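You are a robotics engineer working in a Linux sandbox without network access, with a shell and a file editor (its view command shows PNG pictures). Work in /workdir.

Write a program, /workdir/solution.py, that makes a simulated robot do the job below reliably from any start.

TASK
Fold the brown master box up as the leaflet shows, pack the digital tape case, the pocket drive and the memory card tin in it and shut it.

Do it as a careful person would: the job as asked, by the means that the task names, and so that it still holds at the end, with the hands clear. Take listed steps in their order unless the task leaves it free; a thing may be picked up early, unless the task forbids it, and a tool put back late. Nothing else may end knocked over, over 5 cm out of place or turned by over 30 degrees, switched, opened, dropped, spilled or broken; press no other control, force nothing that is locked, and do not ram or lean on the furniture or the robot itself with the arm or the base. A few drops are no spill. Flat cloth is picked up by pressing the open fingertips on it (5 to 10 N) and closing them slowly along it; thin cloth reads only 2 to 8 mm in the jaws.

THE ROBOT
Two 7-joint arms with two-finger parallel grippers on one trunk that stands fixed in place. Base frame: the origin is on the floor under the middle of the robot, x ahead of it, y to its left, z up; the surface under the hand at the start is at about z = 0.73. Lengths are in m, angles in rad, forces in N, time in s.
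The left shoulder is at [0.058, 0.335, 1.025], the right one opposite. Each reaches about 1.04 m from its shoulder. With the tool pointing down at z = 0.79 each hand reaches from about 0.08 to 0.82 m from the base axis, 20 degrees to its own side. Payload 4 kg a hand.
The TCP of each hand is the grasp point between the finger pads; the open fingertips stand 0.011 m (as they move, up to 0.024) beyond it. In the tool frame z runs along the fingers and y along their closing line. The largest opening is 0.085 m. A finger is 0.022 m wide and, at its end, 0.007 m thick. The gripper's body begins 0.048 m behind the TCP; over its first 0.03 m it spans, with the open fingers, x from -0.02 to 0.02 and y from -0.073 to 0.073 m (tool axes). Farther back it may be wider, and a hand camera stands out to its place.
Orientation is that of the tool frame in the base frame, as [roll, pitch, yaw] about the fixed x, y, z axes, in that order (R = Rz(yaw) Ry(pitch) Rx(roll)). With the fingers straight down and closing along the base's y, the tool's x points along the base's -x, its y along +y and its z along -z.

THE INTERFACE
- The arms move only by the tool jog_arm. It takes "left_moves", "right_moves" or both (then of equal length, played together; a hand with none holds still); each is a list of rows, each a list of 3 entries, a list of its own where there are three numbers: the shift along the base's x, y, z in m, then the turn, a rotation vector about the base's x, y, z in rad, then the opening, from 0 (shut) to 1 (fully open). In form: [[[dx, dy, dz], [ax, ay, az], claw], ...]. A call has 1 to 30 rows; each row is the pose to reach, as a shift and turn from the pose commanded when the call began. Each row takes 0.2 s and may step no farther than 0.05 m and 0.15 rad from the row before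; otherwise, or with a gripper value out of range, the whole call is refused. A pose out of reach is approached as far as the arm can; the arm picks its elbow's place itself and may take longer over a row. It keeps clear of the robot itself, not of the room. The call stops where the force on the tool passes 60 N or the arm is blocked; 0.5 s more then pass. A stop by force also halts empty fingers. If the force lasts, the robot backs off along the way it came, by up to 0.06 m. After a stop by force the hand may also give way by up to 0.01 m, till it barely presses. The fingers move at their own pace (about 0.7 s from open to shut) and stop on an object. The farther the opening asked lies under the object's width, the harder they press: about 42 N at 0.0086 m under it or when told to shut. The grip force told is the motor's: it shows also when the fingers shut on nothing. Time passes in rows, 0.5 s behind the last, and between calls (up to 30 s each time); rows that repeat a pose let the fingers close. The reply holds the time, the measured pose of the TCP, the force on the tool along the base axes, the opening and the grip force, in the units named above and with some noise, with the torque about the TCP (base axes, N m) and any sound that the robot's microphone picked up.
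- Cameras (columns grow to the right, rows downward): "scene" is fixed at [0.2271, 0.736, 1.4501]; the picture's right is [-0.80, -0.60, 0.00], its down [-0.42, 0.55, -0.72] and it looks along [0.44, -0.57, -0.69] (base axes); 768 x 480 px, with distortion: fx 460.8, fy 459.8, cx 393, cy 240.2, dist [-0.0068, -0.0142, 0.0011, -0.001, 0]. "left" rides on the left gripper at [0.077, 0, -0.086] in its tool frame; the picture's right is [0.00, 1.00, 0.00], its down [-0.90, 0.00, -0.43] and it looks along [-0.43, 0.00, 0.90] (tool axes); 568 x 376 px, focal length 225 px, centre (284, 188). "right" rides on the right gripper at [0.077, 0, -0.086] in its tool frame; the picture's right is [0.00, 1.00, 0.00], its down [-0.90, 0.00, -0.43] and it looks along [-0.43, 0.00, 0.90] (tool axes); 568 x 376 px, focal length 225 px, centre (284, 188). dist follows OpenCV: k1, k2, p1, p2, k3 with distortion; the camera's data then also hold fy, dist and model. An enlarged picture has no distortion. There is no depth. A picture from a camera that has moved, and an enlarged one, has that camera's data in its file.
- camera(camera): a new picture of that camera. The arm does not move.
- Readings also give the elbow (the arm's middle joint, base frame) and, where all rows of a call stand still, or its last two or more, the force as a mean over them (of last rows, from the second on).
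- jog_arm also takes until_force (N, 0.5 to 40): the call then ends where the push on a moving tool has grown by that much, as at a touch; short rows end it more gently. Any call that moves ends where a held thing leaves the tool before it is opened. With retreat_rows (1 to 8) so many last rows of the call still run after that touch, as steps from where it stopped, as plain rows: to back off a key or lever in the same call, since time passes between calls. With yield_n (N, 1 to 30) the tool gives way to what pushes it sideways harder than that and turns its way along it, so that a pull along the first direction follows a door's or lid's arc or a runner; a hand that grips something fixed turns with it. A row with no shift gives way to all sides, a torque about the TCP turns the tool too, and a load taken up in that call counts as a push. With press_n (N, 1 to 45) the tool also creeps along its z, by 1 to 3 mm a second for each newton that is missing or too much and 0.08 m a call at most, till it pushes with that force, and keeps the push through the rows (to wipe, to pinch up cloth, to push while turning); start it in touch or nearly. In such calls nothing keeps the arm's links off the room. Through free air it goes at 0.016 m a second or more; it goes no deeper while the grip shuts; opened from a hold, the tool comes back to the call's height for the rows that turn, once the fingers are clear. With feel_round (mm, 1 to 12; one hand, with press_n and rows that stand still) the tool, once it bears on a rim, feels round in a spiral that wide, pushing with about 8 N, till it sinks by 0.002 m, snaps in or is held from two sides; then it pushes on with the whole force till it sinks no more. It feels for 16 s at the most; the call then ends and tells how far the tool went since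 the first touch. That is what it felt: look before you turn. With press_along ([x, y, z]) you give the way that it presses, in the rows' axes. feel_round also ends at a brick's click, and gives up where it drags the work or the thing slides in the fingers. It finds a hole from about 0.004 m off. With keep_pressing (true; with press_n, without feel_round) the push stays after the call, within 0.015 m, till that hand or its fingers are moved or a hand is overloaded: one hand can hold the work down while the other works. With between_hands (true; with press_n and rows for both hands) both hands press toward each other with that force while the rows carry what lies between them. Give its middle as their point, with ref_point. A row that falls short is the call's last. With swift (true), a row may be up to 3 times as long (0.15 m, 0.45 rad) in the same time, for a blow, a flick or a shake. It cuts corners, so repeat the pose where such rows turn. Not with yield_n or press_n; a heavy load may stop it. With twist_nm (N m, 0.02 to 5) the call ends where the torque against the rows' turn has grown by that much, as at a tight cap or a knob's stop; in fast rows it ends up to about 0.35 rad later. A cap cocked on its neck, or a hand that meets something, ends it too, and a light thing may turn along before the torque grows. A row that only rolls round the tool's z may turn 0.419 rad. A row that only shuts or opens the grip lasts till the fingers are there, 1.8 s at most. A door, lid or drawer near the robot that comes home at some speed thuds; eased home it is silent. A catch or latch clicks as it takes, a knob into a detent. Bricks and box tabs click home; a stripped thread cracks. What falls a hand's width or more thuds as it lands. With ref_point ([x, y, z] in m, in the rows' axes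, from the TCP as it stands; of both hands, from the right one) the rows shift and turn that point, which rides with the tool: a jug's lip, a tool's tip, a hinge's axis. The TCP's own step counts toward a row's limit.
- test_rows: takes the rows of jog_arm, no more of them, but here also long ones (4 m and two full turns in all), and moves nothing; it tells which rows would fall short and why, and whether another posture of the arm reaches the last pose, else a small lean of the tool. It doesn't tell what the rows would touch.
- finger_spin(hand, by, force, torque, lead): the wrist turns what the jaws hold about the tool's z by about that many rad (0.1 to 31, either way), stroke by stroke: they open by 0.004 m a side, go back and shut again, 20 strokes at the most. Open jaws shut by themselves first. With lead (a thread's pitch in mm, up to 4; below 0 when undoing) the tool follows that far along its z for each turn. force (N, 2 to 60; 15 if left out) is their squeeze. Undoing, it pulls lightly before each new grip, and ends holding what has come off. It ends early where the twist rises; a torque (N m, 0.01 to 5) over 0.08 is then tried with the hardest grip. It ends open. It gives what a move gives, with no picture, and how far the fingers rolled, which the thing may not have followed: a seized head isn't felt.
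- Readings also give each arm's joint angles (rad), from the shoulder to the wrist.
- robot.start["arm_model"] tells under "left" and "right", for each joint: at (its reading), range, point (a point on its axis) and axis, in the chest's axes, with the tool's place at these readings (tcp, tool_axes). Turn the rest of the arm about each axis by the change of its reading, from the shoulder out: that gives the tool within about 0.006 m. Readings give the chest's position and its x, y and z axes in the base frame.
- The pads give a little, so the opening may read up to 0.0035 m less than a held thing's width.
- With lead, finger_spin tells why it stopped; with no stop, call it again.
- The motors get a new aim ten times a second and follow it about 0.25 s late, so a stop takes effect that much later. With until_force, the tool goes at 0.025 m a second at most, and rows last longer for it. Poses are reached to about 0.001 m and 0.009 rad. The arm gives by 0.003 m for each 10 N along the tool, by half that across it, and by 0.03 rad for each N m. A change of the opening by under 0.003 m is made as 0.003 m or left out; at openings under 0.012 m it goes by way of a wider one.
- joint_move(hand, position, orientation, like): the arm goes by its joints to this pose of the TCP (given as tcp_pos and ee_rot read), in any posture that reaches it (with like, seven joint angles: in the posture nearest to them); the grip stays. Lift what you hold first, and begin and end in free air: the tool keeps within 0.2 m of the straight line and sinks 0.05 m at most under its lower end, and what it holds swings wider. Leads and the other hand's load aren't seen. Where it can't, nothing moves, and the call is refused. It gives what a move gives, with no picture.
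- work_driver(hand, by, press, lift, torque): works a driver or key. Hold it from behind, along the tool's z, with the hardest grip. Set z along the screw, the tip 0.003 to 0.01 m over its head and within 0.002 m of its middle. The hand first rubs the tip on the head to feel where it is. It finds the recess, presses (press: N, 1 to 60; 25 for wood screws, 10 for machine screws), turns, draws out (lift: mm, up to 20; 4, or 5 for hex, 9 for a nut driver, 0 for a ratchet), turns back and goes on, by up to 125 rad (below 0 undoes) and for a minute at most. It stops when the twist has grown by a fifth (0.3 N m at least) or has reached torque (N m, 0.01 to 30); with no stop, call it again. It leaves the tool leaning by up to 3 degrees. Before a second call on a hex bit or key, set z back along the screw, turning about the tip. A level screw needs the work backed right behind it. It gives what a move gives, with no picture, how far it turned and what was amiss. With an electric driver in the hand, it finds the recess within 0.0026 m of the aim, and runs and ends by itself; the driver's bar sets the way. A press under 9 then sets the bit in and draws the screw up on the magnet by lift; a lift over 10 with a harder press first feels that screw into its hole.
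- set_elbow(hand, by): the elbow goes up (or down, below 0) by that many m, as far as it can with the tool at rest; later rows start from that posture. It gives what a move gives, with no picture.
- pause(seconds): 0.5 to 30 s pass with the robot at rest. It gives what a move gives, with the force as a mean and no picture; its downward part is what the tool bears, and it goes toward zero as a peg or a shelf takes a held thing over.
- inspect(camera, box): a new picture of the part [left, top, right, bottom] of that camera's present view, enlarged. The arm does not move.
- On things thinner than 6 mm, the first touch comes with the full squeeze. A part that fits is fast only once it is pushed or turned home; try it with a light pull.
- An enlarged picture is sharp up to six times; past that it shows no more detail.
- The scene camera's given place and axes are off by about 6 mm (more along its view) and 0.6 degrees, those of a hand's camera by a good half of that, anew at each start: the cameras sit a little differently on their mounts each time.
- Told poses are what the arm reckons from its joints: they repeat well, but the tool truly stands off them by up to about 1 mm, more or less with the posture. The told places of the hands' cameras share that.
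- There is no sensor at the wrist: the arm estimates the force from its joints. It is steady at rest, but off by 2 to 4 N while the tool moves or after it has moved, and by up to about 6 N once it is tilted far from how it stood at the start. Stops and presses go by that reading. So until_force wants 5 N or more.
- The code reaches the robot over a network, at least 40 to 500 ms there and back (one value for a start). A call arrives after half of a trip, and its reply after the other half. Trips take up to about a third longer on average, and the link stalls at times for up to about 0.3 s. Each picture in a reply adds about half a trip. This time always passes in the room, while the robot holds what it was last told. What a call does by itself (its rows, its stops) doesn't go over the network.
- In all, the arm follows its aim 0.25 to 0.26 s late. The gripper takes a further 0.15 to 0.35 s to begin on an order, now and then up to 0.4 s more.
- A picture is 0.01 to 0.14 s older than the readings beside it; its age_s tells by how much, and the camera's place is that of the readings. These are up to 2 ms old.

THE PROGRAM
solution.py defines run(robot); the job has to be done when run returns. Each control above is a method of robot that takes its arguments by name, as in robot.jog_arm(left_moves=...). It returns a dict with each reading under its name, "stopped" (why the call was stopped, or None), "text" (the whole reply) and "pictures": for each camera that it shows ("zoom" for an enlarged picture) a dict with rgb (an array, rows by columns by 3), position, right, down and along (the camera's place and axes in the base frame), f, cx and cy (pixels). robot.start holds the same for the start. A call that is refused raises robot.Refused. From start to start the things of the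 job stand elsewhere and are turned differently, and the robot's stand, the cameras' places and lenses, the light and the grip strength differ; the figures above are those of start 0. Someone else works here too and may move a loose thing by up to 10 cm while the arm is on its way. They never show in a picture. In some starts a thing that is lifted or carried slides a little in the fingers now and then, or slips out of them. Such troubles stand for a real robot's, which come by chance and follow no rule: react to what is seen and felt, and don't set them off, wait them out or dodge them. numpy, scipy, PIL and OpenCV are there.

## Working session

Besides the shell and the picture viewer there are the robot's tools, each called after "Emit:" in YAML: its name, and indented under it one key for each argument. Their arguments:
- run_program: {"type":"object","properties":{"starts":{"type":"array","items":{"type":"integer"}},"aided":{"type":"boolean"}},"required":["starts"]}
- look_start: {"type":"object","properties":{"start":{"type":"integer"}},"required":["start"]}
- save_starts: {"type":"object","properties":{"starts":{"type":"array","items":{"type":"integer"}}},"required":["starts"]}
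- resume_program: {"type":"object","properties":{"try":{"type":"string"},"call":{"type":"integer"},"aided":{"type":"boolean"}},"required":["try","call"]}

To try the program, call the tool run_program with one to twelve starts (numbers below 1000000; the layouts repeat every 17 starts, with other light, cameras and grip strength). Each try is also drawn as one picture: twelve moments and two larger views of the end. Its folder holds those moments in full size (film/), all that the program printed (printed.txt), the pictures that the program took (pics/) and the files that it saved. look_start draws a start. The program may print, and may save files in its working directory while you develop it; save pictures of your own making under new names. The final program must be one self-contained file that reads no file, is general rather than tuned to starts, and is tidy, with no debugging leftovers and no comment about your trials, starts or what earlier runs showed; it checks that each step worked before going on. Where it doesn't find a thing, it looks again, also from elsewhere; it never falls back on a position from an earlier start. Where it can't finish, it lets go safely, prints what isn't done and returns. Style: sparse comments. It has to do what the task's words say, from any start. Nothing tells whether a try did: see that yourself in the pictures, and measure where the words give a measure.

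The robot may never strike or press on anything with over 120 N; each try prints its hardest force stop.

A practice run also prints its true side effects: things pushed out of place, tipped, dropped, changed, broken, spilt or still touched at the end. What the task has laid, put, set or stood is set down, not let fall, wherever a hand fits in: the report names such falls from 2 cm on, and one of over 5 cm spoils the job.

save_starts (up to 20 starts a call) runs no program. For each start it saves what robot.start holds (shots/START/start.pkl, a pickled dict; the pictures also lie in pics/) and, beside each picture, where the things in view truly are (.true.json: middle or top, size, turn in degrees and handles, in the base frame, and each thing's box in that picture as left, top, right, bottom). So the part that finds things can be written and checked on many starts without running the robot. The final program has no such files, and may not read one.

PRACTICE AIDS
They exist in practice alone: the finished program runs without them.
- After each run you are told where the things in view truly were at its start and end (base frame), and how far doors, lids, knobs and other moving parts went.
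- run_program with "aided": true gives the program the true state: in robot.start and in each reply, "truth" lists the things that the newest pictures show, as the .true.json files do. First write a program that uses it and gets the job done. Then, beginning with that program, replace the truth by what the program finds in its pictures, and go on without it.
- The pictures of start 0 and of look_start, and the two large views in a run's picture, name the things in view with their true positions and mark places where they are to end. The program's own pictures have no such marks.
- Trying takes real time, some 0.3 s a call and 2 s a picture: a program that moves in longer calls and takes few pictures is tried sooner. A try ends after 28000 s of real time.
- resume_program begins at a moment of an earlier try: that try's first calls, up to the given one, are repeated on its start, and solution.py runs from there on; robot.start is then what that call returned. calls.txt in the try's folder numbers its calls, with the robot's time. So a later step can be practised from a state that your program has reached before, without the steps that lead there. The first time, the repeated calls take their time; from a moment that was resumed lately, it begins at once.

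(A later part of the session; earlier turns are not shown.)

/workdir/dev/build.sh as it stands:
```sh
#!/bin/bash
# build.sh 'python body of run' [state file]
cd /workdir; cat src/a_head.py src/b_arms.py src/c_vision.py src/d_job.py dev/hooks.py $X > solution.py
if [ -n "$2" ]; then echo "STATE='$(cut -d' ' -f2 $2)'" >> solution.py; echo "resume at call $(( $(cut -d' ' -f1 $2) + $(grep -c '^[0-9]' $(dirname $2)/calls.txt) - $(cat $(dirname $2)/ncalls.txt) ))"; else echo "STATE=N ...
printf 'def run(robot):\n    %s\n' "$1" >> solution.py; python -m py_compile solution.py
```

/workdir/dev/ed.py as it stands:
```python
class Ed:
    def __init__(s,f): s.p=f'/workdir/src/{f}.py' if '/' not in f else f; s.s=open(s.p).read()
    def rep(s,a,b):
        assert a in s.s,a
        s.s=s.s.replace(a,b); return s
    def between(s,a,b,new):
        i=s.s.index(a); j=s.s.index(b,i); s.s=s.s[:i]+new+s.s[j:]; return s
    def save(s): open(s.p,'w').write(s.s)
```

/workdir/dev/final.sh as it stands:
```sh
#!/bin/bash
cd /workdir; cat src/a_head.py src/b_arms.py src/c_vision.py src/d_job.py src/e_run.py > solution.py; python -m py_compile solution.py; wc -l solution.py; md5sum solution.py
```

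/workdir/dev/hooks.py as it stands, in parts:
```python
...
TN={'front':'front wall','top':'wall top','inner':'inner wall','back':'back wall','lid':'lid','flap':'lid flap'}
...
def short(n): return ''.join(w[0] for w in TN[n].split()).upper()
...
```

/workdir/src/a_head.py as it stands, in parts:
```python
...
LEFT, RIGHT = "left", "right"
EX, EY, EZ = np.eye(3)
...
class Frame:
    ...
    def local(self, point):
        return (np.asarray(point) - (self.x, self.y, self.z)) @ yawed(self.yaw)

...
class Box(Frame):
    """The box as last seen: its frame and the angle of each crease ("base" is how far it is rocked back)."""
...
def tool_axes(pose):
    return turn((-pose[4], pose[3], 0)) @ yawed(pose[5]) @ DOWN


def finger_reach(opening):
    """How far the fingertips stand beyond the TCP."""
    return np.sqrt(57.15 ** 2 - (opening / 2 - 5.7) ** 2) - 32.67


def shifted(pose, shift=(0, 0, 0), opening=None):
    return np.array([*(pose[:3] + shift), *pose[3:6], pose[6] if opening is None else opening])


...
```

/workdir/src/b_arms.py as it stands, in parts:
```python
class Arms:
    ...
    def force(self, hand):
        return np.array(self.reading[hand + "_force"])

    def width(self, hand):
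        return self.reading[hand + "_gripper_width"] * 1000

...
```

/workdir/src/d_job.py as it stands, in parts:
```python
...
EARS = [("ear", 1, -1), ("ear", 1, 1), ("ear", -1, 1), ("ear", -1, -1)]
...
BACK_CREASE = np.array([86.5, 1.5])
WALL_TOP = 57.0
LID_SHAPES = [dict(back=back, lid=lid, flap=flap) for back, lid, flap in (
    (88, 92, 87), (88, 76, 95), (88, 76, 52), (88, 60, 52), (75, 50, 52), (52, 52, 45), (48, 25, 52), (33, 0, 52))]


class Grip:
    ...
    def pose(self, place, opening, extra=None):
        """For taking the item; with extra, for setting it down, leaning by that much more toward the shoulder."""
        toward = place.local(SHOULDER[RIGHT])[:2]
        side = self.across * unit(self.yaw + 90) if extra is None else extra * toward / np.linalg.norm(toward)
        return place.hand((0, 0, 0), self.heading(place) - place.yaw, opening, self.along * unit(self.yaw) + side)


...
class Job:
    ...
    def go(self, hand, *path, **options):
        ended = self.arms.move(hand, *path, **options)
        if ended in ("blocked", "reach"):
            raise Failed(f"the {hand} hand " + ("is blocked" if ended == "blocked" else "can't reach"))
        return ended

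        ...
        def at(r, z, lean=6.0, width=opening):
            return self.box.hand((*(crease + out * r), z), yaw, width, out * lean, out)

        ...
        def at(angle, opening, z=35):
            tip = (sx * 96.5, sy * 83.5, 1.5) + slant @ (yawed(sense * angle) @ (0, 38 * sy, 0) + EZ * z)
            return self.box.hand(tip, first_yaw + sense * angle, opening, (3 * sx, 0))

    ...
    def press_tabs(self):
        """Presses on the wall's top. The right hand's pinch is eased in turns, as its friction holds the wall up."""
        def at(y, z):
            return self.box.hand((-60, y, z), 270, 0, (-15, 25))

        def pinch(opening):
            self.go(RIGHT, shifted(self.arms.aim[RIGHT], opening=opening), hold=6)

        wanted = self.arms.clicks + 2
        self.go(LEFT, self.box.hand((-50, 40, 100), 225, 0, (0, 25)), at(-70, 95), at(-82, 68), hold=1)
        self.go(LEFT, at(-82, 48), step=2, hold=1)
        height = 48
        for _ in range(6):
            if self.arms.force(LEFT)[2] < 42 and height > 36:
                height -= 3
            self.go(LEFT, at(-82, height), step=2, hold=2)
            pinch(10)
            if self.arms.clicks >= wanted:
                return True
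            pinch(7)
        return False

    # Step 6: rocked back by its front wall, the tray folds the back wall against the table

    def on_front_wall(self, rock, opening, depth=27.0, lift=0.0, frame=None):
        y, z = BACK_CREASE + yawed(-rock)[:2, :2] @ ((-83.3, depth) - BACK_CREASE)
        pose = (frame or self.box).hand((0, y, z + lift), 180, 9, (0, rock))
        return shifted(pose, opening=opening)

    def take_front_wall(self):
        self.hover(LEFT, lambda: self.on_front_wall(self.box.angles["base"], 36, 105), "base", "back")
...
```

View /workdir/v/r.png

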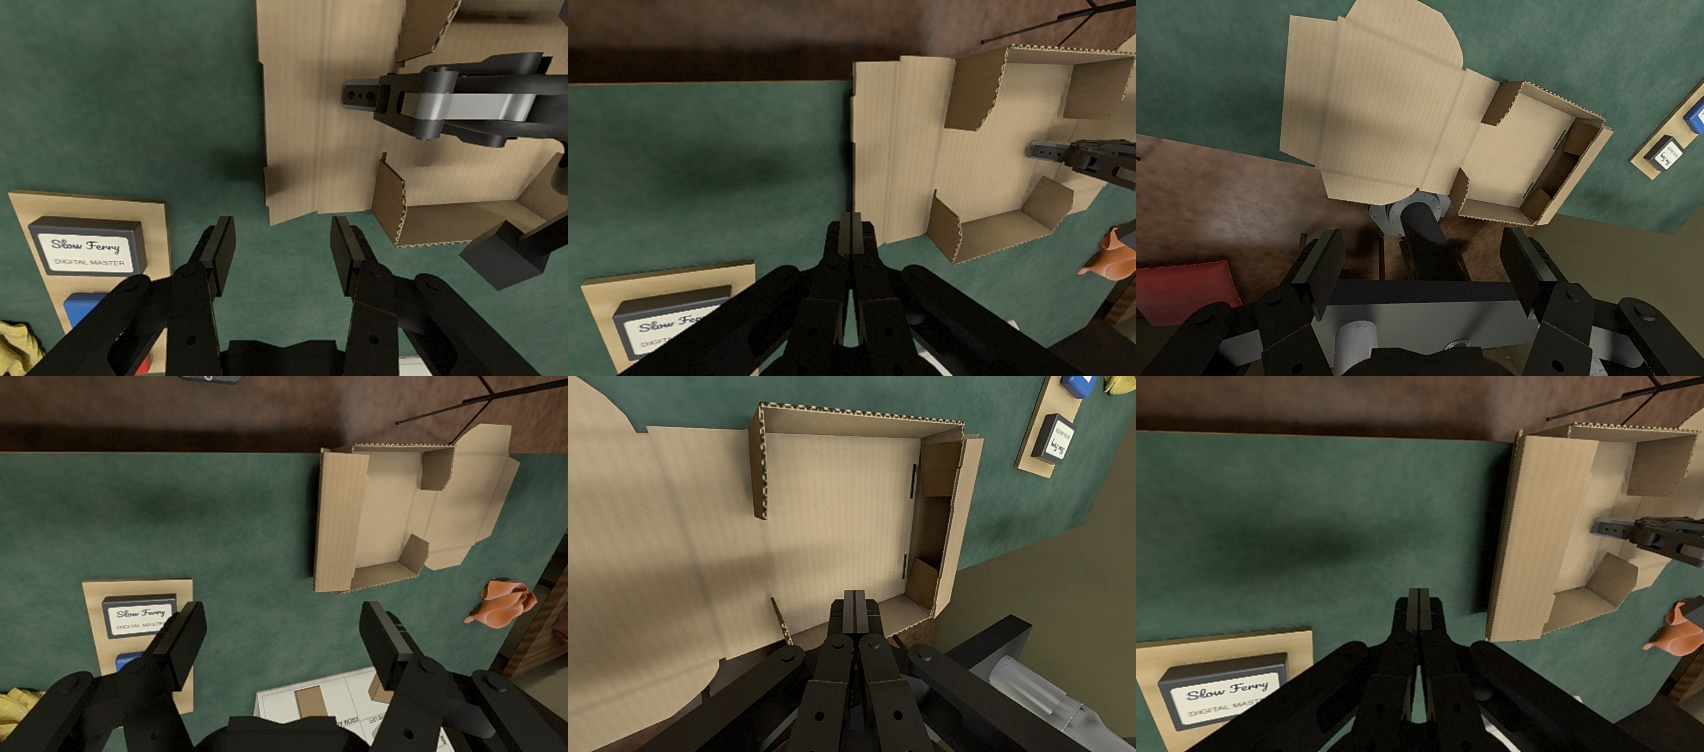

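```bash
cd /workdir && cat >> dev/x3.py <<'EOF'
def show(job,spy,tag=''):
    a=job.arms
    for c in ('scene','right'): spy.camera(camera=c)
    T=spy.T; t=T['brown master box']; job.box=Box(t['centre'][0]*1e3,t['centre'][1]*1e3,t['yaw'])
    def tip(h):
        p=a.pose(h); return np.round(job.box.local(p[:3]+tool_axes(p)[:,2]*finger_reach(a.width(h))),1)
    print(tag,'L',tip(LEFT),np.round(a.force(LEFT)).astype(int),'R',tip(RIGHT),np.round(a.force(RIGHT)).astype(int),'w%.1f'%a.width(RIGHT),'z%.1f'%(t['centre'][2]*1e3),' '.join('%s=%.1f'%(short(n),T[TN[n]]['now']) for n in ('front','top','inner',('side',1),('side',-1),*EARS[::3]) if TN[n] in T))
def probe(job,spy):
    a=job.arms; job.holding={LEFT,RIGHT}; a.aim[RIGHT][6]=7; a.aim[LEFT][6]=0; show(job,spy,'0')
    for i in range(4):
        job.go(LEFT,shifted(a.aim[LEFT],-3*EZ),step=2,hold=2); show(job,spy,'dn')
        job.go(RIGHT,shifted(a.aim[RIGHT],opening=10),hold=6); show(job,spy,'10')
        if a.clicks>=2: break
        job.go(RIGHT,shifted(a.aim[RIGHT],opening=7),hold=6); show(job,spy,'7')
    spy.inspect(camera='right',box=[140,60,430,250]); spy.inspect(camera='left',box=[140,60,430,250])
EOF
X=dev/x3.py dev/build.sh 'job,spy=drive(robot,[probe],STATE,final=False)'
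```

```text
(no output)
```

Emit:
resume_program:
  try: "076_start38"
  call: 164
  aided: true

```text
start 38: the program ran to its end; ended at 290 s after 28 calls; force stops 0; side effects: masterbox front is still touched; masterbox roll is still touched; masterbox inner is still touched; picture: runs/078_start38/film.png
truly, at the start (base frame, m): brown master box middle [0.649, 0.087, 0.731], turned 6.0 degrees; digital tape case middle [0.647, -0.186, 0.747], turned 81.0 degrees; brown master box inside top [0.648, 0.089, 0.733], turned 6.0 degrees; pocket drive middle [0.734, -0.2, 0.747], turned 81.0 degrees; memory card tin middle [0.821, -0.214, 0.747], turned 81.0 degrees; brown master box left back ear middle [0.514, 0.185, 0.731], turned to 0.0 degrees (shut 90.0, open 0.0); brown master box left lid wing middle [0.512, 0.298, 0.731], turned to 0.0 degrees (shut 90.0, open 0.0); brown master box left front ear middle [0.539, -0.038, 0.731], turned to -0.0 degrees (shut 90.0, open 0.0); brown master box left side middle [0.526, 0.073, 0.731], turned to 0.0 degrees (shut 90.0, open 0.0); brown master box back wall middle [0.636, 0.2, 0.731], turned to -0.0 degrees (shut 90.0, open 0.0); brown master box lid middle [0.624, 0.307, 0.731], turned to 0.0 degrees (shut 90.0, open 0.0); brown master box inner wall middle [0.668, -0.084, 0.731], turned to -0.0 degrees (shut 90.0, open 0.0); masters board middle [0.734, -0.2, 0.734], turned 81.0 degrees; brown master box wall top middle [0.664, -0.055, 0.731], turned to -0.0 degrees (shut 90.0, open 0.0); brown master box front wall middle [0.661, -0.026, 0.731], turned to -0.0 degrees (shut 90.0, open 0.0); brown master box lid flap middle [0.613, 0.41, 0.731], turned to 0.0 degrees (shut 90.0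, open 0.0)
truly, at the end (base frame, m): brown master box middle [0.547, 0.169, 0.732], turned 0.0 degrees; digital tape case middle [0.647, -0.186, 0.747], turned 81.0 degrees; brown master box inside top [0.547, 0.17, 0.733], turned 0.0 degrees; pocket drive middle [0.734, -0.2, 0.747], turned 81.0 degrees; memory card tin middle [0.821, -0.214, 0.747], turned 81.0 degrees; brown master box inner wall middle [0.547, 0.088, 0.758], turned to 90.1 degrees (shut 90.0, open 0.0); brown master box front wall middle [0.547, 0.082, 0.758], turned to 89.7 degrees (shut 90.0, open 0.0); brown master box wall top middle [0.547, 0.085, 0.784], turned to 90.4 degrees (shut 90.0, open 0.0); brown master box left front ear middle [0.48, 0.086, 0.758], turned to 89.6 degrees (shut 90.0, open 0.0); brown master box left side middle [0.451, 0.169, 0.758], turned to 89.2 degrees (shut 90.0, open 0.0); brown master box right side middle [0.644, 0.168, 0.758], turned to 89.2 degrees (shut 90.0, open 0.0); brown master box left back ear middle [0.48, 0.256, 0.759], turned to 83.0 degrees (shut 90.0, open 0.0); brown master box right back ear middle [0.616, 0.255, 0.759], turned to 82.7 degrees (shut 90.0, open 0.0); brown master box back wall middle [0.548, 0.282, 0.732], turned to -0.2 degrees (shut 90.0, open 0.0); brown master box lid middle [0.549, 0.39, 0.732], turned to 0.2 degrees (shut 90.0, open 0.0); brown master box left lid wing middle [0.436, 0.394, 0.732], turned to 0.0 degrees (shut 90.0, open 0.0)
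truly, parts that move: brown master box left back ear turns from 90 (shut) to 0 (open) degrees: 0 at the start, -20.4 to 142.2 on the way, 83 at the end; brown master box left lid wing turns from 90 (shut) to 0 (open) degrees: 0 at the start, 0 to 0.1 on the way, 0 at the end; brown master box left front ear turns from 90 (shut) to 0 (open) degrees: -0 at the start, -20.4 to 143.2 on the way, 89.6 at the end; brown master box left side turns from 90 (shut) to 0 (open) degrees: 0 at the start, -0.3 to 143.6 on the way, 89.2 at the end; brown master box back wall turns from 90 (shut) to 0 (open) degrees: -0 at the start, -1 to 0.4 on the way, -0.2 at the end; brown master box lid turns from 90 (shut) to 0 (open) degrees: 0 at the start, -0.1 to 0.2 on the way, 0.2 at the end; brown master box inner wall turns from 90 (shut) to 0 (open) degrees: -0 at the start, -0 to 121.9 on the way, 90.1 at the end; brown master box wall top turns from 90 (shut) to 0 (open) degrees: -0 at the start, -0.1 to 90.4 on the way, 90.4 at the end
0 L [-67.4 -82.9  58.6] [-5  1 20] R [ 16.2 -83.9  13.6] [1 0 0] w9.2 z732.0 FW=90.4 WT=61.4 IW=118.2 RS=88.0 LS=88.0 RFE=90.0 LFE=90.0
dn L [-68.2 -82.3  58.2] [-8  2 26] R [ 15.4 -83.2  13.6] [2 0 0] w9.2 z732.0 FW=90.2 WT=66.2 IW=113.7 RS=88.2 LS=88.2 RFE=90.0 LFE=89.7
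10 L [-69.4 -81.   57.8] [-8  1 25] R [ 13.2 -82.8  14.1] [ 1 -1  1] w10.5 z732.0 FW=89.8 WT=69.6 IW=108.7 RS=88.3 LS=88.3 RFE=89.6 LFE=89.6
7 L [-69.1 -81.   57.8] [-7  1 25] R [ 13.4 -83.   14. ] [3 0 2] w10.5 z732.0 FW=89.8 WT=69.5 IW=108.9 RS=88.3 LS=88.3 RFE=89.6 LFE=89.6
dn L [-69.  -81.1  57.7] [-8  2 31] R [ 13.5 -83.1  14. ] [4 0 2] w10.5 z732.0 FW=89.9 WT=69.5 IW=109.0 RS=88.3 LS=88.3 RFE=89.6 LFE=89.6
10 L [-68.7 -81.5  57.8] [-8  2 30] R [ 13.1 -83.3  13.2] [0 0 0] w10.5 z732.0 FW=89.9 WT=69.5 IW=109.0 RS=88.3 LS=88.3 RFE=89.6 LFE=89.6
7 L [-68.5 -81.6  57.8] [-7  2 30] R [ 13.6 -83.7  13.4] [3 0 0] w10.5 z732.0 FW=89.9 WT=69.4 IW=109.3 RS=88.3 LS=88.3 RFE=89.6 LFE=89.6
 ! 21  click, clickdn L [-68.5 -81.3  56.3] [-9  4 33] R [ 13.8 -84.1  13.2] [3 0 0] w9.7 z732.0 FW=89.6 WT=82.3 IW=98.1 RS=88.8 LS=88.8 RFE=89.6 LFE=89.6
10 L [-68.2 -81.1  55.4] [-7  4 31] R [ 13.2 -83.6  13.4] [ 1  0 -1] w10.5 z732.0 FW=89.7 WT=90.2 IW=90.3 RS=89.2 LS=89.2 RFE=89.6 LFE=89.6
```

```bash
cd /workdir; cat >> dev/x3.py <<'EOF'
def probe2(job,spy):
    a=job.arms; job.holding={LEFT,RIGHT}; a.aim[RIGHT][6]=7; a.aim[LEFT][6]=0; show(job,spy,'0')
    for i in range(2):
        job.go(LEFT,shifted(a.aim[LEFT],16*EZ),step=4,hold=2); show(job,spy,'up')
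        job.go(LEFT,shifted(a.aim[LEFT],-10*EZ),step=2,hold=2); show(job,spy,'dn')
        job.go(LEFT,shifted(a.aim[LEFT],-6*EZ),step=2,hold=2); show(job,spy,'dn')
        job.go(RIGHT,shifted(a.aim[RIGHT],opening=10),hold=6); show(job,spy,'10')
        if a.clicks>=2: break
        job.go(RIGHT,shifted(a.aim[RIGHT],opening=7),hold=6); show(job,spy,'7')
EOF
X=dev/x3.py dev/build.sh 'job,spy=drive(robot,[probe2],STATE,final=False)'
```

```text
(no output)
```

Emit:
resume_program:
  try: "076_start38"
  call: 176
  aided: true

```text
start 38: the program ran to its end; ended at 304 s after 14 calls; force stops 0; side effects: masterbox front is still touched; masterbox roll is still touched; masterbox inner is still touched; picture: runs/079_start38/film.png
truly, at the start (base frame, m): brown master box middle [0.649, 0.087, 0.731], turned 6.0 degrees; digital tape case middle [0.647, -0.186, 0.747], turned 81.0 degrees; brown master box inside top [0.648, 0.089, 0.733], turned 6.0 degrees; pocket drive middle [0.734, -0.2, 0.747], turned 81.0 degrees; memory card tin middle [0.821, -0.214, 0.747], turned 81.0 degrees; brown master box left back ear middle [0.514, 0.185, 0.731], turned to 0.0 degrees (shut 90.0, open 0.0); brown master box left lid wing middle [0.512, 0.298, 0.731], turned to 0.0 degrees (shut 90.0, open 0.0); brown master box left front ear middle [0.539, -0.038, 0.731], turned to -0.0 degrees (shut 90.0, open 0.0); brown master box left side middle [0.526, 0.073, 0.731], turned to 0.0 degrees (shut 90.0, open 0.0); brown master box back wall middle [0.636, 0.2, 0.731], turned to -0.0 degrees (shut 90.0, open 0.0); brown master box lid middle [0.624, 0.307, 0.731], turned to 0.0 degrees (shut 90.0, open 0.0); brown master box inner wall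 middle [0.668, -0.084, 0.731], turned to -0.0 degrees (shut 90.0, open 0.0); masters board middle [0.734, -0.2, 0.734], turned 81.0 degrees; brown master box wall top middle [0.664, -0.055, 0.731], turned to -0.0 degrees (shut 90.0, open 0.0); brown master box front wall middle [0.661, -0.026, 0.731], turned to -0.0 degrees (shut 90.0, open 0.0); brown master box lid flap middle [0.613, 0.41, 0.731], turned to 0.0 degrees (shut 90.0, open 0.0)
truly, at the end (base frame, m): brown master box middle [0.548, 0.168, 0.732], turned 0.0 degrees; digital tape case middle [0.647, -0.186, 0.747], turned 81.0 degrees; brown master box inside top [0.548, 0.17, 0.733], turned 0.0 degrees; pocket drive middle [0.734, -0.2, 0.747], turned 81.0 degrees; memory card tin middle [0.821, -0.214, 0.747], turned 81.0 degrees; brown master box inner wall middle [0.548, 0.088, 0.758], turned to 88.2 degrees (shut 90.0, open 0.0); brown master box front wall middle [0.548, 0.082, 0.758], turned to 89.7 degrees (shut 90.0, open 0.0); brown master box wall top middle [0.548, 0.085, 0.784], turned to 92.3 degrees (shut 90.0, open 0.0); brown master box left front ear middle [0.481, 0.085, 0.758], turned to 89.6 degrees (shut 90.0, open 0.0); brown master box left side middle [0.452, 0.168, 0.758], turned to 89.4 degrees (shut 90.0, open 0.0); brown master box right side middle [0.645, 0.168, 0.758], turned to 89.4 degrees (shut 90.0, open 0.0); brown master box left back ear middle [0.481, 0.255, 0.759], turned to 83.0 degrees (shut 90.0, open 0.0); brown master box right back ear middle [0.616, 0.255, 0.759], turned to 82.6 degrees (shut 90.0, open 0.0); brown master box back wall middle [0.548, 0.282, 0.732], turned to -0.3 degrees (shut 90.0, open 0.0); brown master box lid middle [0.548,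 0.39, 0.732], turned to 0.1 degrees (shut 90.0, open 0.0); brown master box left lid wing middle [0.436, 0.393, 0.732], turned to 0.0 degrees (shut 90.0, open 0.0)
truly, parts that move: brown master box left back ear turns from 90 (shut) to 0 (open) degrees: 0 at the start, 0 to 83 on the way, 83 at the end; brown master box left lid wing turns from 90 (shut) to 0 (open) degrees: 0 at the start, 0 to 0 on the way, 0 at the end; brown master box left front ear turns from 90 (shut) to 0 (open) degrees: -0 at the start, -0 to 90 on the way, 89.6 at the end; brown master box left side turns from 90 (shut) to 0 (open) degrees: 0 at the start, 0 to 89.4 on the way, 89.4 at the end; brown master box back wall turns from 90 (shut) to 0 (open) degrees: -0 at the start, -1 to -0 on the way, -0.3 at the end; brown master box lid turns from 90 (shut) to 0 (open) degrees: 0 at the start, -0.1 to 0.2 on the way, 0.1 at the end; brown master box inner wall turns from 90 (shut) to 0 (open) degrees: -0 at the start, -0 to 118.2 on the way, 88.2 at the end; brown master box wall top turns from 90 (shut) to 0 (open) degrees: -0 at the start, -0 to 92.3 on the way, 92.3 at the end
0 L [-68.4 -81.2  57.6] [-8  3 41] R [ 12.6 -82.5  13.8] [ 2 -1  1] w10.5 z732.0 FW=89.8 WT=69.6 IW=109.0 RS=88.3 LS=88.3 RFE=89.6 LFE=89.6
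up L [-68.6 -81.   57.6] [ 0 -2 11] R [ 12.6 -83.5  13.8] [ 1 -2  2] w10.5 z731.0 FW=89.9 WT=69.4 IW=109.2 RS=88.3 LS=88.3 RFE=89.6 LFE=89.6
dn L [-68.5 -81.2  57.3] [-5  2 30] R [ 12.6 -83.5  13.8] [ 2 -2  1] w10.5 z732.0 FW=89.9 WT=69.4 IW=109.3 RS=88.3 LS=88.3 RFE=89.6 LFE=89.6
dn L [-68.5 -80.3  57.2] [-8  4 42] R [ 12.7 -82.6  13.8] [ 2 -2  1] w10.5 z732.0 FW=89.9 WT=69.5 IW=109.2 RS=88.3 LS=88.3 RFE=89.6 LFE=89.6
 ! 12  click, click10 L [-68.3 -79.8  55.1] [-6  3 37] R [ 12.3 -82.9  13.3] [ 0 -2 -1] w10.5 z732.0 FW=89.7 WT=92.2 IW=88.3 RS=89.4 LS=89.4 RFE=89.6 LFE=89.6
```

```bash
cd /workdir && cat >> dev/x3.py <<'EOF'
def probe3(job,spy):
    a=job.arms; job.holding={LEFT,RIGHT}; a.aim[RIGHT][6]=7; a.aim[LEFT][6]=0; show(job,spy,'0 g%.0f'%a.reading['right_grasp_force'])
    job.go(LEFT,shifted(a.aim[LEFT],16*EZ),step=4,hold=2); show(job,spy,'up')
    job.go(RIGHT,shifted(a.aim[RIGHT],opening=3),hold=8); show(job,spy,'3 g%.0f'%a.reading['right_grasp_force'])
    job.go(LEFT,shifted(a.aim[LEFT],-10*EZ),step=2,hold=2); show(job,spy,'dn')
    job.go(LEFT,shifted(a.aim[LEFT],-6*EZ),step=2,hold=2); show(job,spy,'dn')
    job.go(RIGHT,shifted(a.aim[RIGHT],opening=6),hold=6); show(job,spy,'6 g%.0f'%a.reading['right_grasp_force'])
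    job.go(RIGHT,shifted(a.aim[RIGHT],opening=9),hold=6); show(job,spy,'9 g%.0f'%a.reading['right_grasp_force'])
EOF
X=dev/x3.py dev/build.sh 'job,spy=drive(robot,[probe3],STATE,final=False)'
```

```text
(no output)
```

Emit:
resume_program:
  try: "076_start38"
  call: 176
  aided: true

```text
start 38: the program ran to its end; ended at 310 s after 20 calls; force stops 0; side effects: masterbox front is still touched; masterbox roll is still touched; masterbox inner is still touched; picture: runs/080_start38/film.png
truly, at the start (base frame, m): brown master box middle [0.649, 0.087, 0.731], turned 6.0 degrees; digital tape case middle [0.647, -0.186, 0.747], turned 81.0 degrees; brown master box inside top [0.648, 0.089, 0.733], turned 6.0 degrees; pocket drive middle [0.734, -0.2, 0.747], turned 81.0 degrees; memory card tin middle [0.821, -0.214, 0.747], turned 81.0 degrees; brown master box left back ear middle [0.514, 0.185, 0.731], turned to 0.0 degrees (shut 90.0, open 0.0); brown master box left lid wing middle [0.512, 0.298, 0.731], turned to 0.0 degrees (shut 90.0, open 0.0); brown master box left front ear middle [0.539, -0.038, 0.731], turned to -0.0 degrees (shut 90.0, open 0.0); brown master box left side middle [0.526, 0.073, 0.731], turned to 0.0 degrees (shut 90.0, open 0.0); brown master box back wall middle [0.636, 0.2, 0.731], turned to -0.0 degrees (shut 90.0, open 0.0); brown master box lid middle [0.624, 0.307, 0.731], turned to 0.0 degrees (shut 90.0, open 0.0); brown master box inner wall middle [0.668, -0.084, 0.731], turned to -0.0 degrees (shut 90.0, open 0.0); masters board middle [0.734, -0.2, 0.734], turned 81.0 degrees; brown master box wall top middle [0.664, -0.055, 0.731], turned to -0.0 degrees (shut 90.0, open 0.0);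 brown master box front wall middle [0.661, -0.026, 0.731], turned to -0.0 degrees (shut 90.0, open 0.0); brown master box lid flap middle [0.613, 0.41, 0.731], turned to 0.0 degrees (shut 90.0, open 0.0)
truly, at the end (base frame, m): brown master box middle [0.548, 0.169, 0.732], turned 0.0 degrees; digital tape case middle [0.647, -0.186, 0.747], turned 81.0 degrees; brown master box inside top [0.548, 0.17, 0.733], turned 0.0 degrees; pocket drive middle [0.734, -0.2, 0.747], turned 81.0 degrees; memory card tin middle [0.821, -0.214, 0.747], turned 81.0 degrees; brown master box inner wall middle [0.548, 0.088, 0.758], turned to 87.6 degrees (shut 90.0, open 0.0); brown master box front wall middle [0.548, 0.082, 0.758], turned to 89.5 degrees (shut 90.0, open 0.0); brown master box wall top middle [0.548, 0.085, 0.784], turned to 92.9 degrees (shut 90.0, open 0.0); brown master box left front ear middle [0.481, 0.085, 0.758], turned to 89.6 degrees (shut 90.0, open 0.0); brown master box left side middle [0.451, 0.168, 0.758], turned to 89.5 degrees (shut 90.0, open 0.0); brown master box right side middle [0.645, 0.169, 0.758], turned to 89.5 degrees (shut 90.0, open 0.0); brown master box left back ear middle [0.48, 0.255, 0.759], turned to 83.0 degrees (shut 90.0, open 0.0); brown master box right back ear middle [0.615, 0.256, 0.759], turned to 82.6 degrees (shut 90.0, open 0.0); brown master box back wall middle [0.548, 0.282, 0.732], turned to -0.2 degrees (shut 90.0, open 0.0); brown master box lid middle [0.547, 0.39, 0.732], turned to 0.1 degrees (shut 90.0, open 0.0); brown master box left lid wing middle [0.434, 0.393, 0.732], turned to 0.0 degrees (shut 90.0, open 0.0)
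truly, parts that move: brown master box left back ear turns from 90 (shut) to 0 (open) degrees: 0 at the start, 0 to 83 on the way, 83 at the end; brown master box left lid wing turns from 90 (shut) to 0 (open) degrees: 0 at the start, 0 to 0 on the way, 0 at the end; brown master box left front ear turns from 90 (shut) to 0 (open) degrees: -0 at the start, -0 to 89.7 on the way, 89.6 at the end; brown master box left side turns from 90 (shut) to 0 (open) degrees: 0 at the start, 0 to 89.5 on the way, 89.5 at the end; brown master box back wall turns from 90 (shut) to 0 (open) degrees: -0 at the start, -0.3 to -0 on the way, -0.2 at the end; brown master box lid turns from 90 (shut) to 0 (open) degrees: 0 at the start, 0 to 0.2 on the way, 0.1 at the end; brown master box inner wall turns from 90 (shut) to 0 (open) degrees: -0 at the start, -0 to 109.7 on the way, 87.6 at the end; brown master box wall top turns from 90 (shut) to 0 (open) degrees: -0 at the start, -0 to 92.9 on the way, 92.9 at the end
0 g8 L [-68.4 -81.2  57.6] [-8  3 41] R [ 12.6 -82.5  13.8] [ 2 -1  1] w10.5 z732.0 FW=89.8 WT=69.6 IW=109.0 RS=88.3 LS=88.3 RFE=89.6 LFE=89.6
up L [-68.6 -81.1  57.7] [ 0 -2 11] R [ 12.6 -83.5  13.8] [ 1 -2  2] w10.5 z731.0 FW=89.9 WT=69.4 IW=109.2 RS=88.3 LS=88.3 RFE=89.6 LFE=89.6
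3 g21 L [-68.6 -80.6  57.5] [ 0 -1 11] R [ 12.6 -83.5  13.7] [ 2 -2  2] w9.7 z731.0 FW=90.2 WT=70.4 IW=109.7 RS=88.4 LS=88.4 RFE=89.7 LFE=89.7
dn L [-68.5 -80.9  57.3] [-5  3 30] R [ 12.6 -83.6  13.7] [ 3 -1  1] w9.7 z732.0 FW=90.0 WT=70.8 IW=109.3 RS=88.4 LS=88.4 RFE=89.6 LFE=89.6
dn L [-68.4 -81.   57. ] [-8  5 42] R [ 12.7 -83.7  13.7] [ 3 -1  1] w9.7 z732.0 FW=89.9 WT=73.1 IW=107.1 RS=88.5 LS=88.5 RFE=89.6 LFE=89.6
6 g22 L [-68.3 -81.1  56.6] [-7  5 41] R [ 12.8 -83.8  13.7] [ 3 -1  1] w9.7 z732.0 FW=89.9 WT=76.5 IW=103.8 RS=88.6 LS=88.6 RFE=89.6 LFE=89.6
 ! 18  click, click9 g1 L [-68.1 -80.8  54.7] [-6  4 36] R [ 12.1 -83.8  13.4] [ 1 -2  1] w10.0 z732.0 FW=89.5 WT=92.8 IW=87.7 RS=89.5 LS=89.5 RFE=89.6 LFE=89.6
```

```bash
cd /workdir && cat > /tmp/e.py <<'EOF'
exec(open('/workdir/dev/ed.py').read())
e=Ed('d_job')
e.rep('''        """Presses on the wall's top. The right hand's pinch is eased in turns, as its friction holds the wall up."""
''','''        """Presses on the wall's top and eases the right hand's pinch, whose friction holds the wall up.
        Tabs that land beside their slots are drawn back over them by a firm pinch, with the press lifted."""
''')
e.between("        self.go(LEFT, at(-82, 48), step=2, hold=1)\n","    # Step 6:",'''        self.go(LEFT, at(-82, 48), step=2, hold=2)
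        height = np.clip(48 - (TAB_FORCE - self.arms.force(LEFT)[2]) / ARM_STIFFNESS, 38, 45)
        for deeper in (0, 1, 2, 3):
            self.go(LEFT, at(-82, height - deeper), step=2, hold=2)
            pinch(10)
            if self.arms.clicks >= wanted:
                return True
            self.go(LEFT, at(-82, height + 14), step=4, hold=1)
            pinch(3)
        return False

''')
e.rep("WALL_TOP = 57.0\n","WALL_TOP = 57.0\nTAB_FORCE = 39.0\nARM_STIFFNESS = 2.0  # N per mm\n")
e.rep("self.go(RIGHT, shifted(self.arms.aim[RIGHT], opening=opening), hold=6)\n\n        wanted","self.go(RIGHT, shifted(self.arms.aim[RIGHT], opening=opening), hold=8)\n\n        wanted")
e.save()
EOF
python /tmp/e.py; X=dev/x3.py dev/build.sh 'job,spy=drive(robot,[tabs]+STEPS[5:6],STATE)' runs/077_start38/state_lift_front.txt
```

```text
resume at call 157
```

Emit:
resume_program:
  try: "077_start38"
  call: 157
  aided: true

```text
start 38: the program ran to its end; ended at 304 s after 33 calls; force stops 0; side effects: none; picture: runs/081_start38/film.png
truly, at the start (base frame, m): brown master box middle [0.649, 0.087, 0.731], turned 6.0 degrees; digital tape case middle [0.647, -0.186, 0.747], turned 81.0 degrees; brown master box inside top [0.648, 0.089, 0.733], turned 6.0 degrees; pocket drive middle [0.734, -0.2, 0.747], turned 81.0 degrees; memory card tin middle [0.821, -0.214, 0.747], turned 81.0 degrees; brown master box left back ear middle [0.514, 0.185, 0.731], turned to 0.0 degrees (shut 90.0, open 0.0); brown master box left lid wing middle [0.512, 0.298, 0.731], turned to 0.0 degrees (shut 90.0, open 0.0); brown master box left front ear middle [0.539, -0.038, 0.731], turned to -0.0 degrees (shut 90.0, open 0.0); brown master box left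 side middle [0.526, 0.073, 0.731], turned to 0.0 degrees (shut 90.0, open 0.0); brown master box back wall middle [0.636, 0.2, 0.731], turned to -0.0 degrees (shut 90.0, open 0.0); brown master box lid middle [0.624, 0.307, 0.731], turned to 0.0 degrees (shut 90.0, open 0.0); brown master box inner wall middle [0.668, -0.084, 0.731], turned to -0.0 degrees (shut 90.0, open 0.0); masters board middle [0.734, -0.2, 0.734], turned 81.0 degrees; brown master box wall top middle [0.664, -0.055, 0.731], turned to -0.0 degrees (shut 90.0, open 0.0); brown master box front wall middle [0.661, -0.026, 0.731], turned to -0.0 degrees (shut 90.0, open 0.0); brown master box lid flap middle [0.613, 0.41, 0.731], turned to 0.0 degrees (shut 90.0, open 0.0)
truly, at the end (base frame, m): brown master box middle [0.549, 0.17, 0.732], turned 0.0 degrees; digital tape case middle [0.647, -0.186, 0.747], turned 81.0 degrees; brown master box inside top [0.549, 0.171, 0.733], turned 0.0 degrees; pocket drive middle [0.734, -0.2, 0.747], turned 81.0 degrees; memory card tin middle [0.821, -0.214, 0.747], turned 81.0 degrees; brown master box left side middle [0.452, 0.17, 0.758], turned to 89.4 degrees (shut 90.0, open 0.0); brown master box left back ear middle [0.481, 0.256, 0.758], turned to 83.0 degrees (shut 90.0, open 0.0); brown master box wall top middle [0.549, 0.086, 0.785], turned to 90.2 degrees (shut 90.0, open 0.0); brown master box left front ear middle [0.481, 0.086, 0.758], turned to 89.6 degrees (shut 90.0, open 0.0); brown master box inner wall middle [0.549, 0.09, 0.758], turned to 89.0 degrees (shut 90.0, open 0.0); brown master box front wall middle [0.549, 0.083, 0.758], turned to 89.5 degrees (shut 90.0, open 0.0); brown master box back wall middle [0.549, 0.283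, 0.732], turned to -0.1 degrees (shut 90.0, open 0.0); brown master box right back ear middle [0.616, 0.257, 0.758], turned to 81.9 degrees (shut 90.0, open 0.0); brown master box right side middle [0.645, 0.17, 0.758], turned to 89.4 degrees (shut 90.0, open 0.0); brown master box left lid wing middle [0.436, 0.394, 0.732], turned to 0.0 degrees (shut 90.0, open 0.0); brown master box lid middle [0.549, 0.391, 0.731], turned to 0.1 degrees (shut 90.0, open 0.0)
truly, parts that move: brown master box left back ear turns from 90 (shut) to 0 (open) degrees: 0 at the start, -19.3 to 141.9 on the way, 83 at the end; brown master box left lid wing turns from 90 (shut) to 0 (open) degrees: 0 at the start, 0 to 0.1 on the way, 0 at the end; brown master box left front ear turns from 90 (shut) to 0 (open) degrees: -0 at the start, -19.4 to 139.4 on the way, 89.6 at the end; brown master box left side turns from 90 (shut) to 0 (open) degrees: 0 at the start, 0 to 143.2 on the way, 89.4 at the end; brown master box back wall turns from 90 (shut) to 0 (open) degrees: -0 at the start, -0.6 to 0.5 on the way, -0.1 at the end; brown master box lid turns from 90 (shut) to 0 (open) degrees: 0 at the start, 0 to 0.1 on the way, 0.1 at the end; brown master box inner wall turns from 90 (shut) to 0 (open) degrees: -0 at the start, -0.3 to 122.3 on the way, 89 at the end; brown master box wall top turns from 90 (shut) to 0 (open) degrees: -0 at the start, -0.1 to 91.6 on the way, 90.2 at the end

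 20 l z68.8 FL [-2  0  0] FR [ 2 -2  1] w9.2 FW=90 WT=60 IW=119 RS=88 LS=88
 22 l z59.1 FL [-5  1 23] FR [ 3 -1 -1] w9.2 FW=90 WT=61 IW=118 RS=88 LS=88 ! 23  click, click
 24 l z56.9 FL [-8  4 35] FR [ 4 -1  0] w9.7 FW=90 WT=82 IW=99 RS=89 LS=89
 26 r z56.1 FL [-6  3 32] FR [1 0 0] w10.0 FW=90 WT=90 IW=90 RS=89 LS=89 [5] c30 F36 ;END FW=90 WT=90 IW=89 LS=89 LFE=90 LBE=83 RS=89 RFE=90 RBE=82
```

```bash
cd /workdir && dev/final.sh && cp solution.py keep/final_082.py && rm -rf keep/src_082 && cp -r src keep/src_082
```

```text
1421 solution.py
96fb9a03884ffb694e349db45ff248e6  solution.py
```

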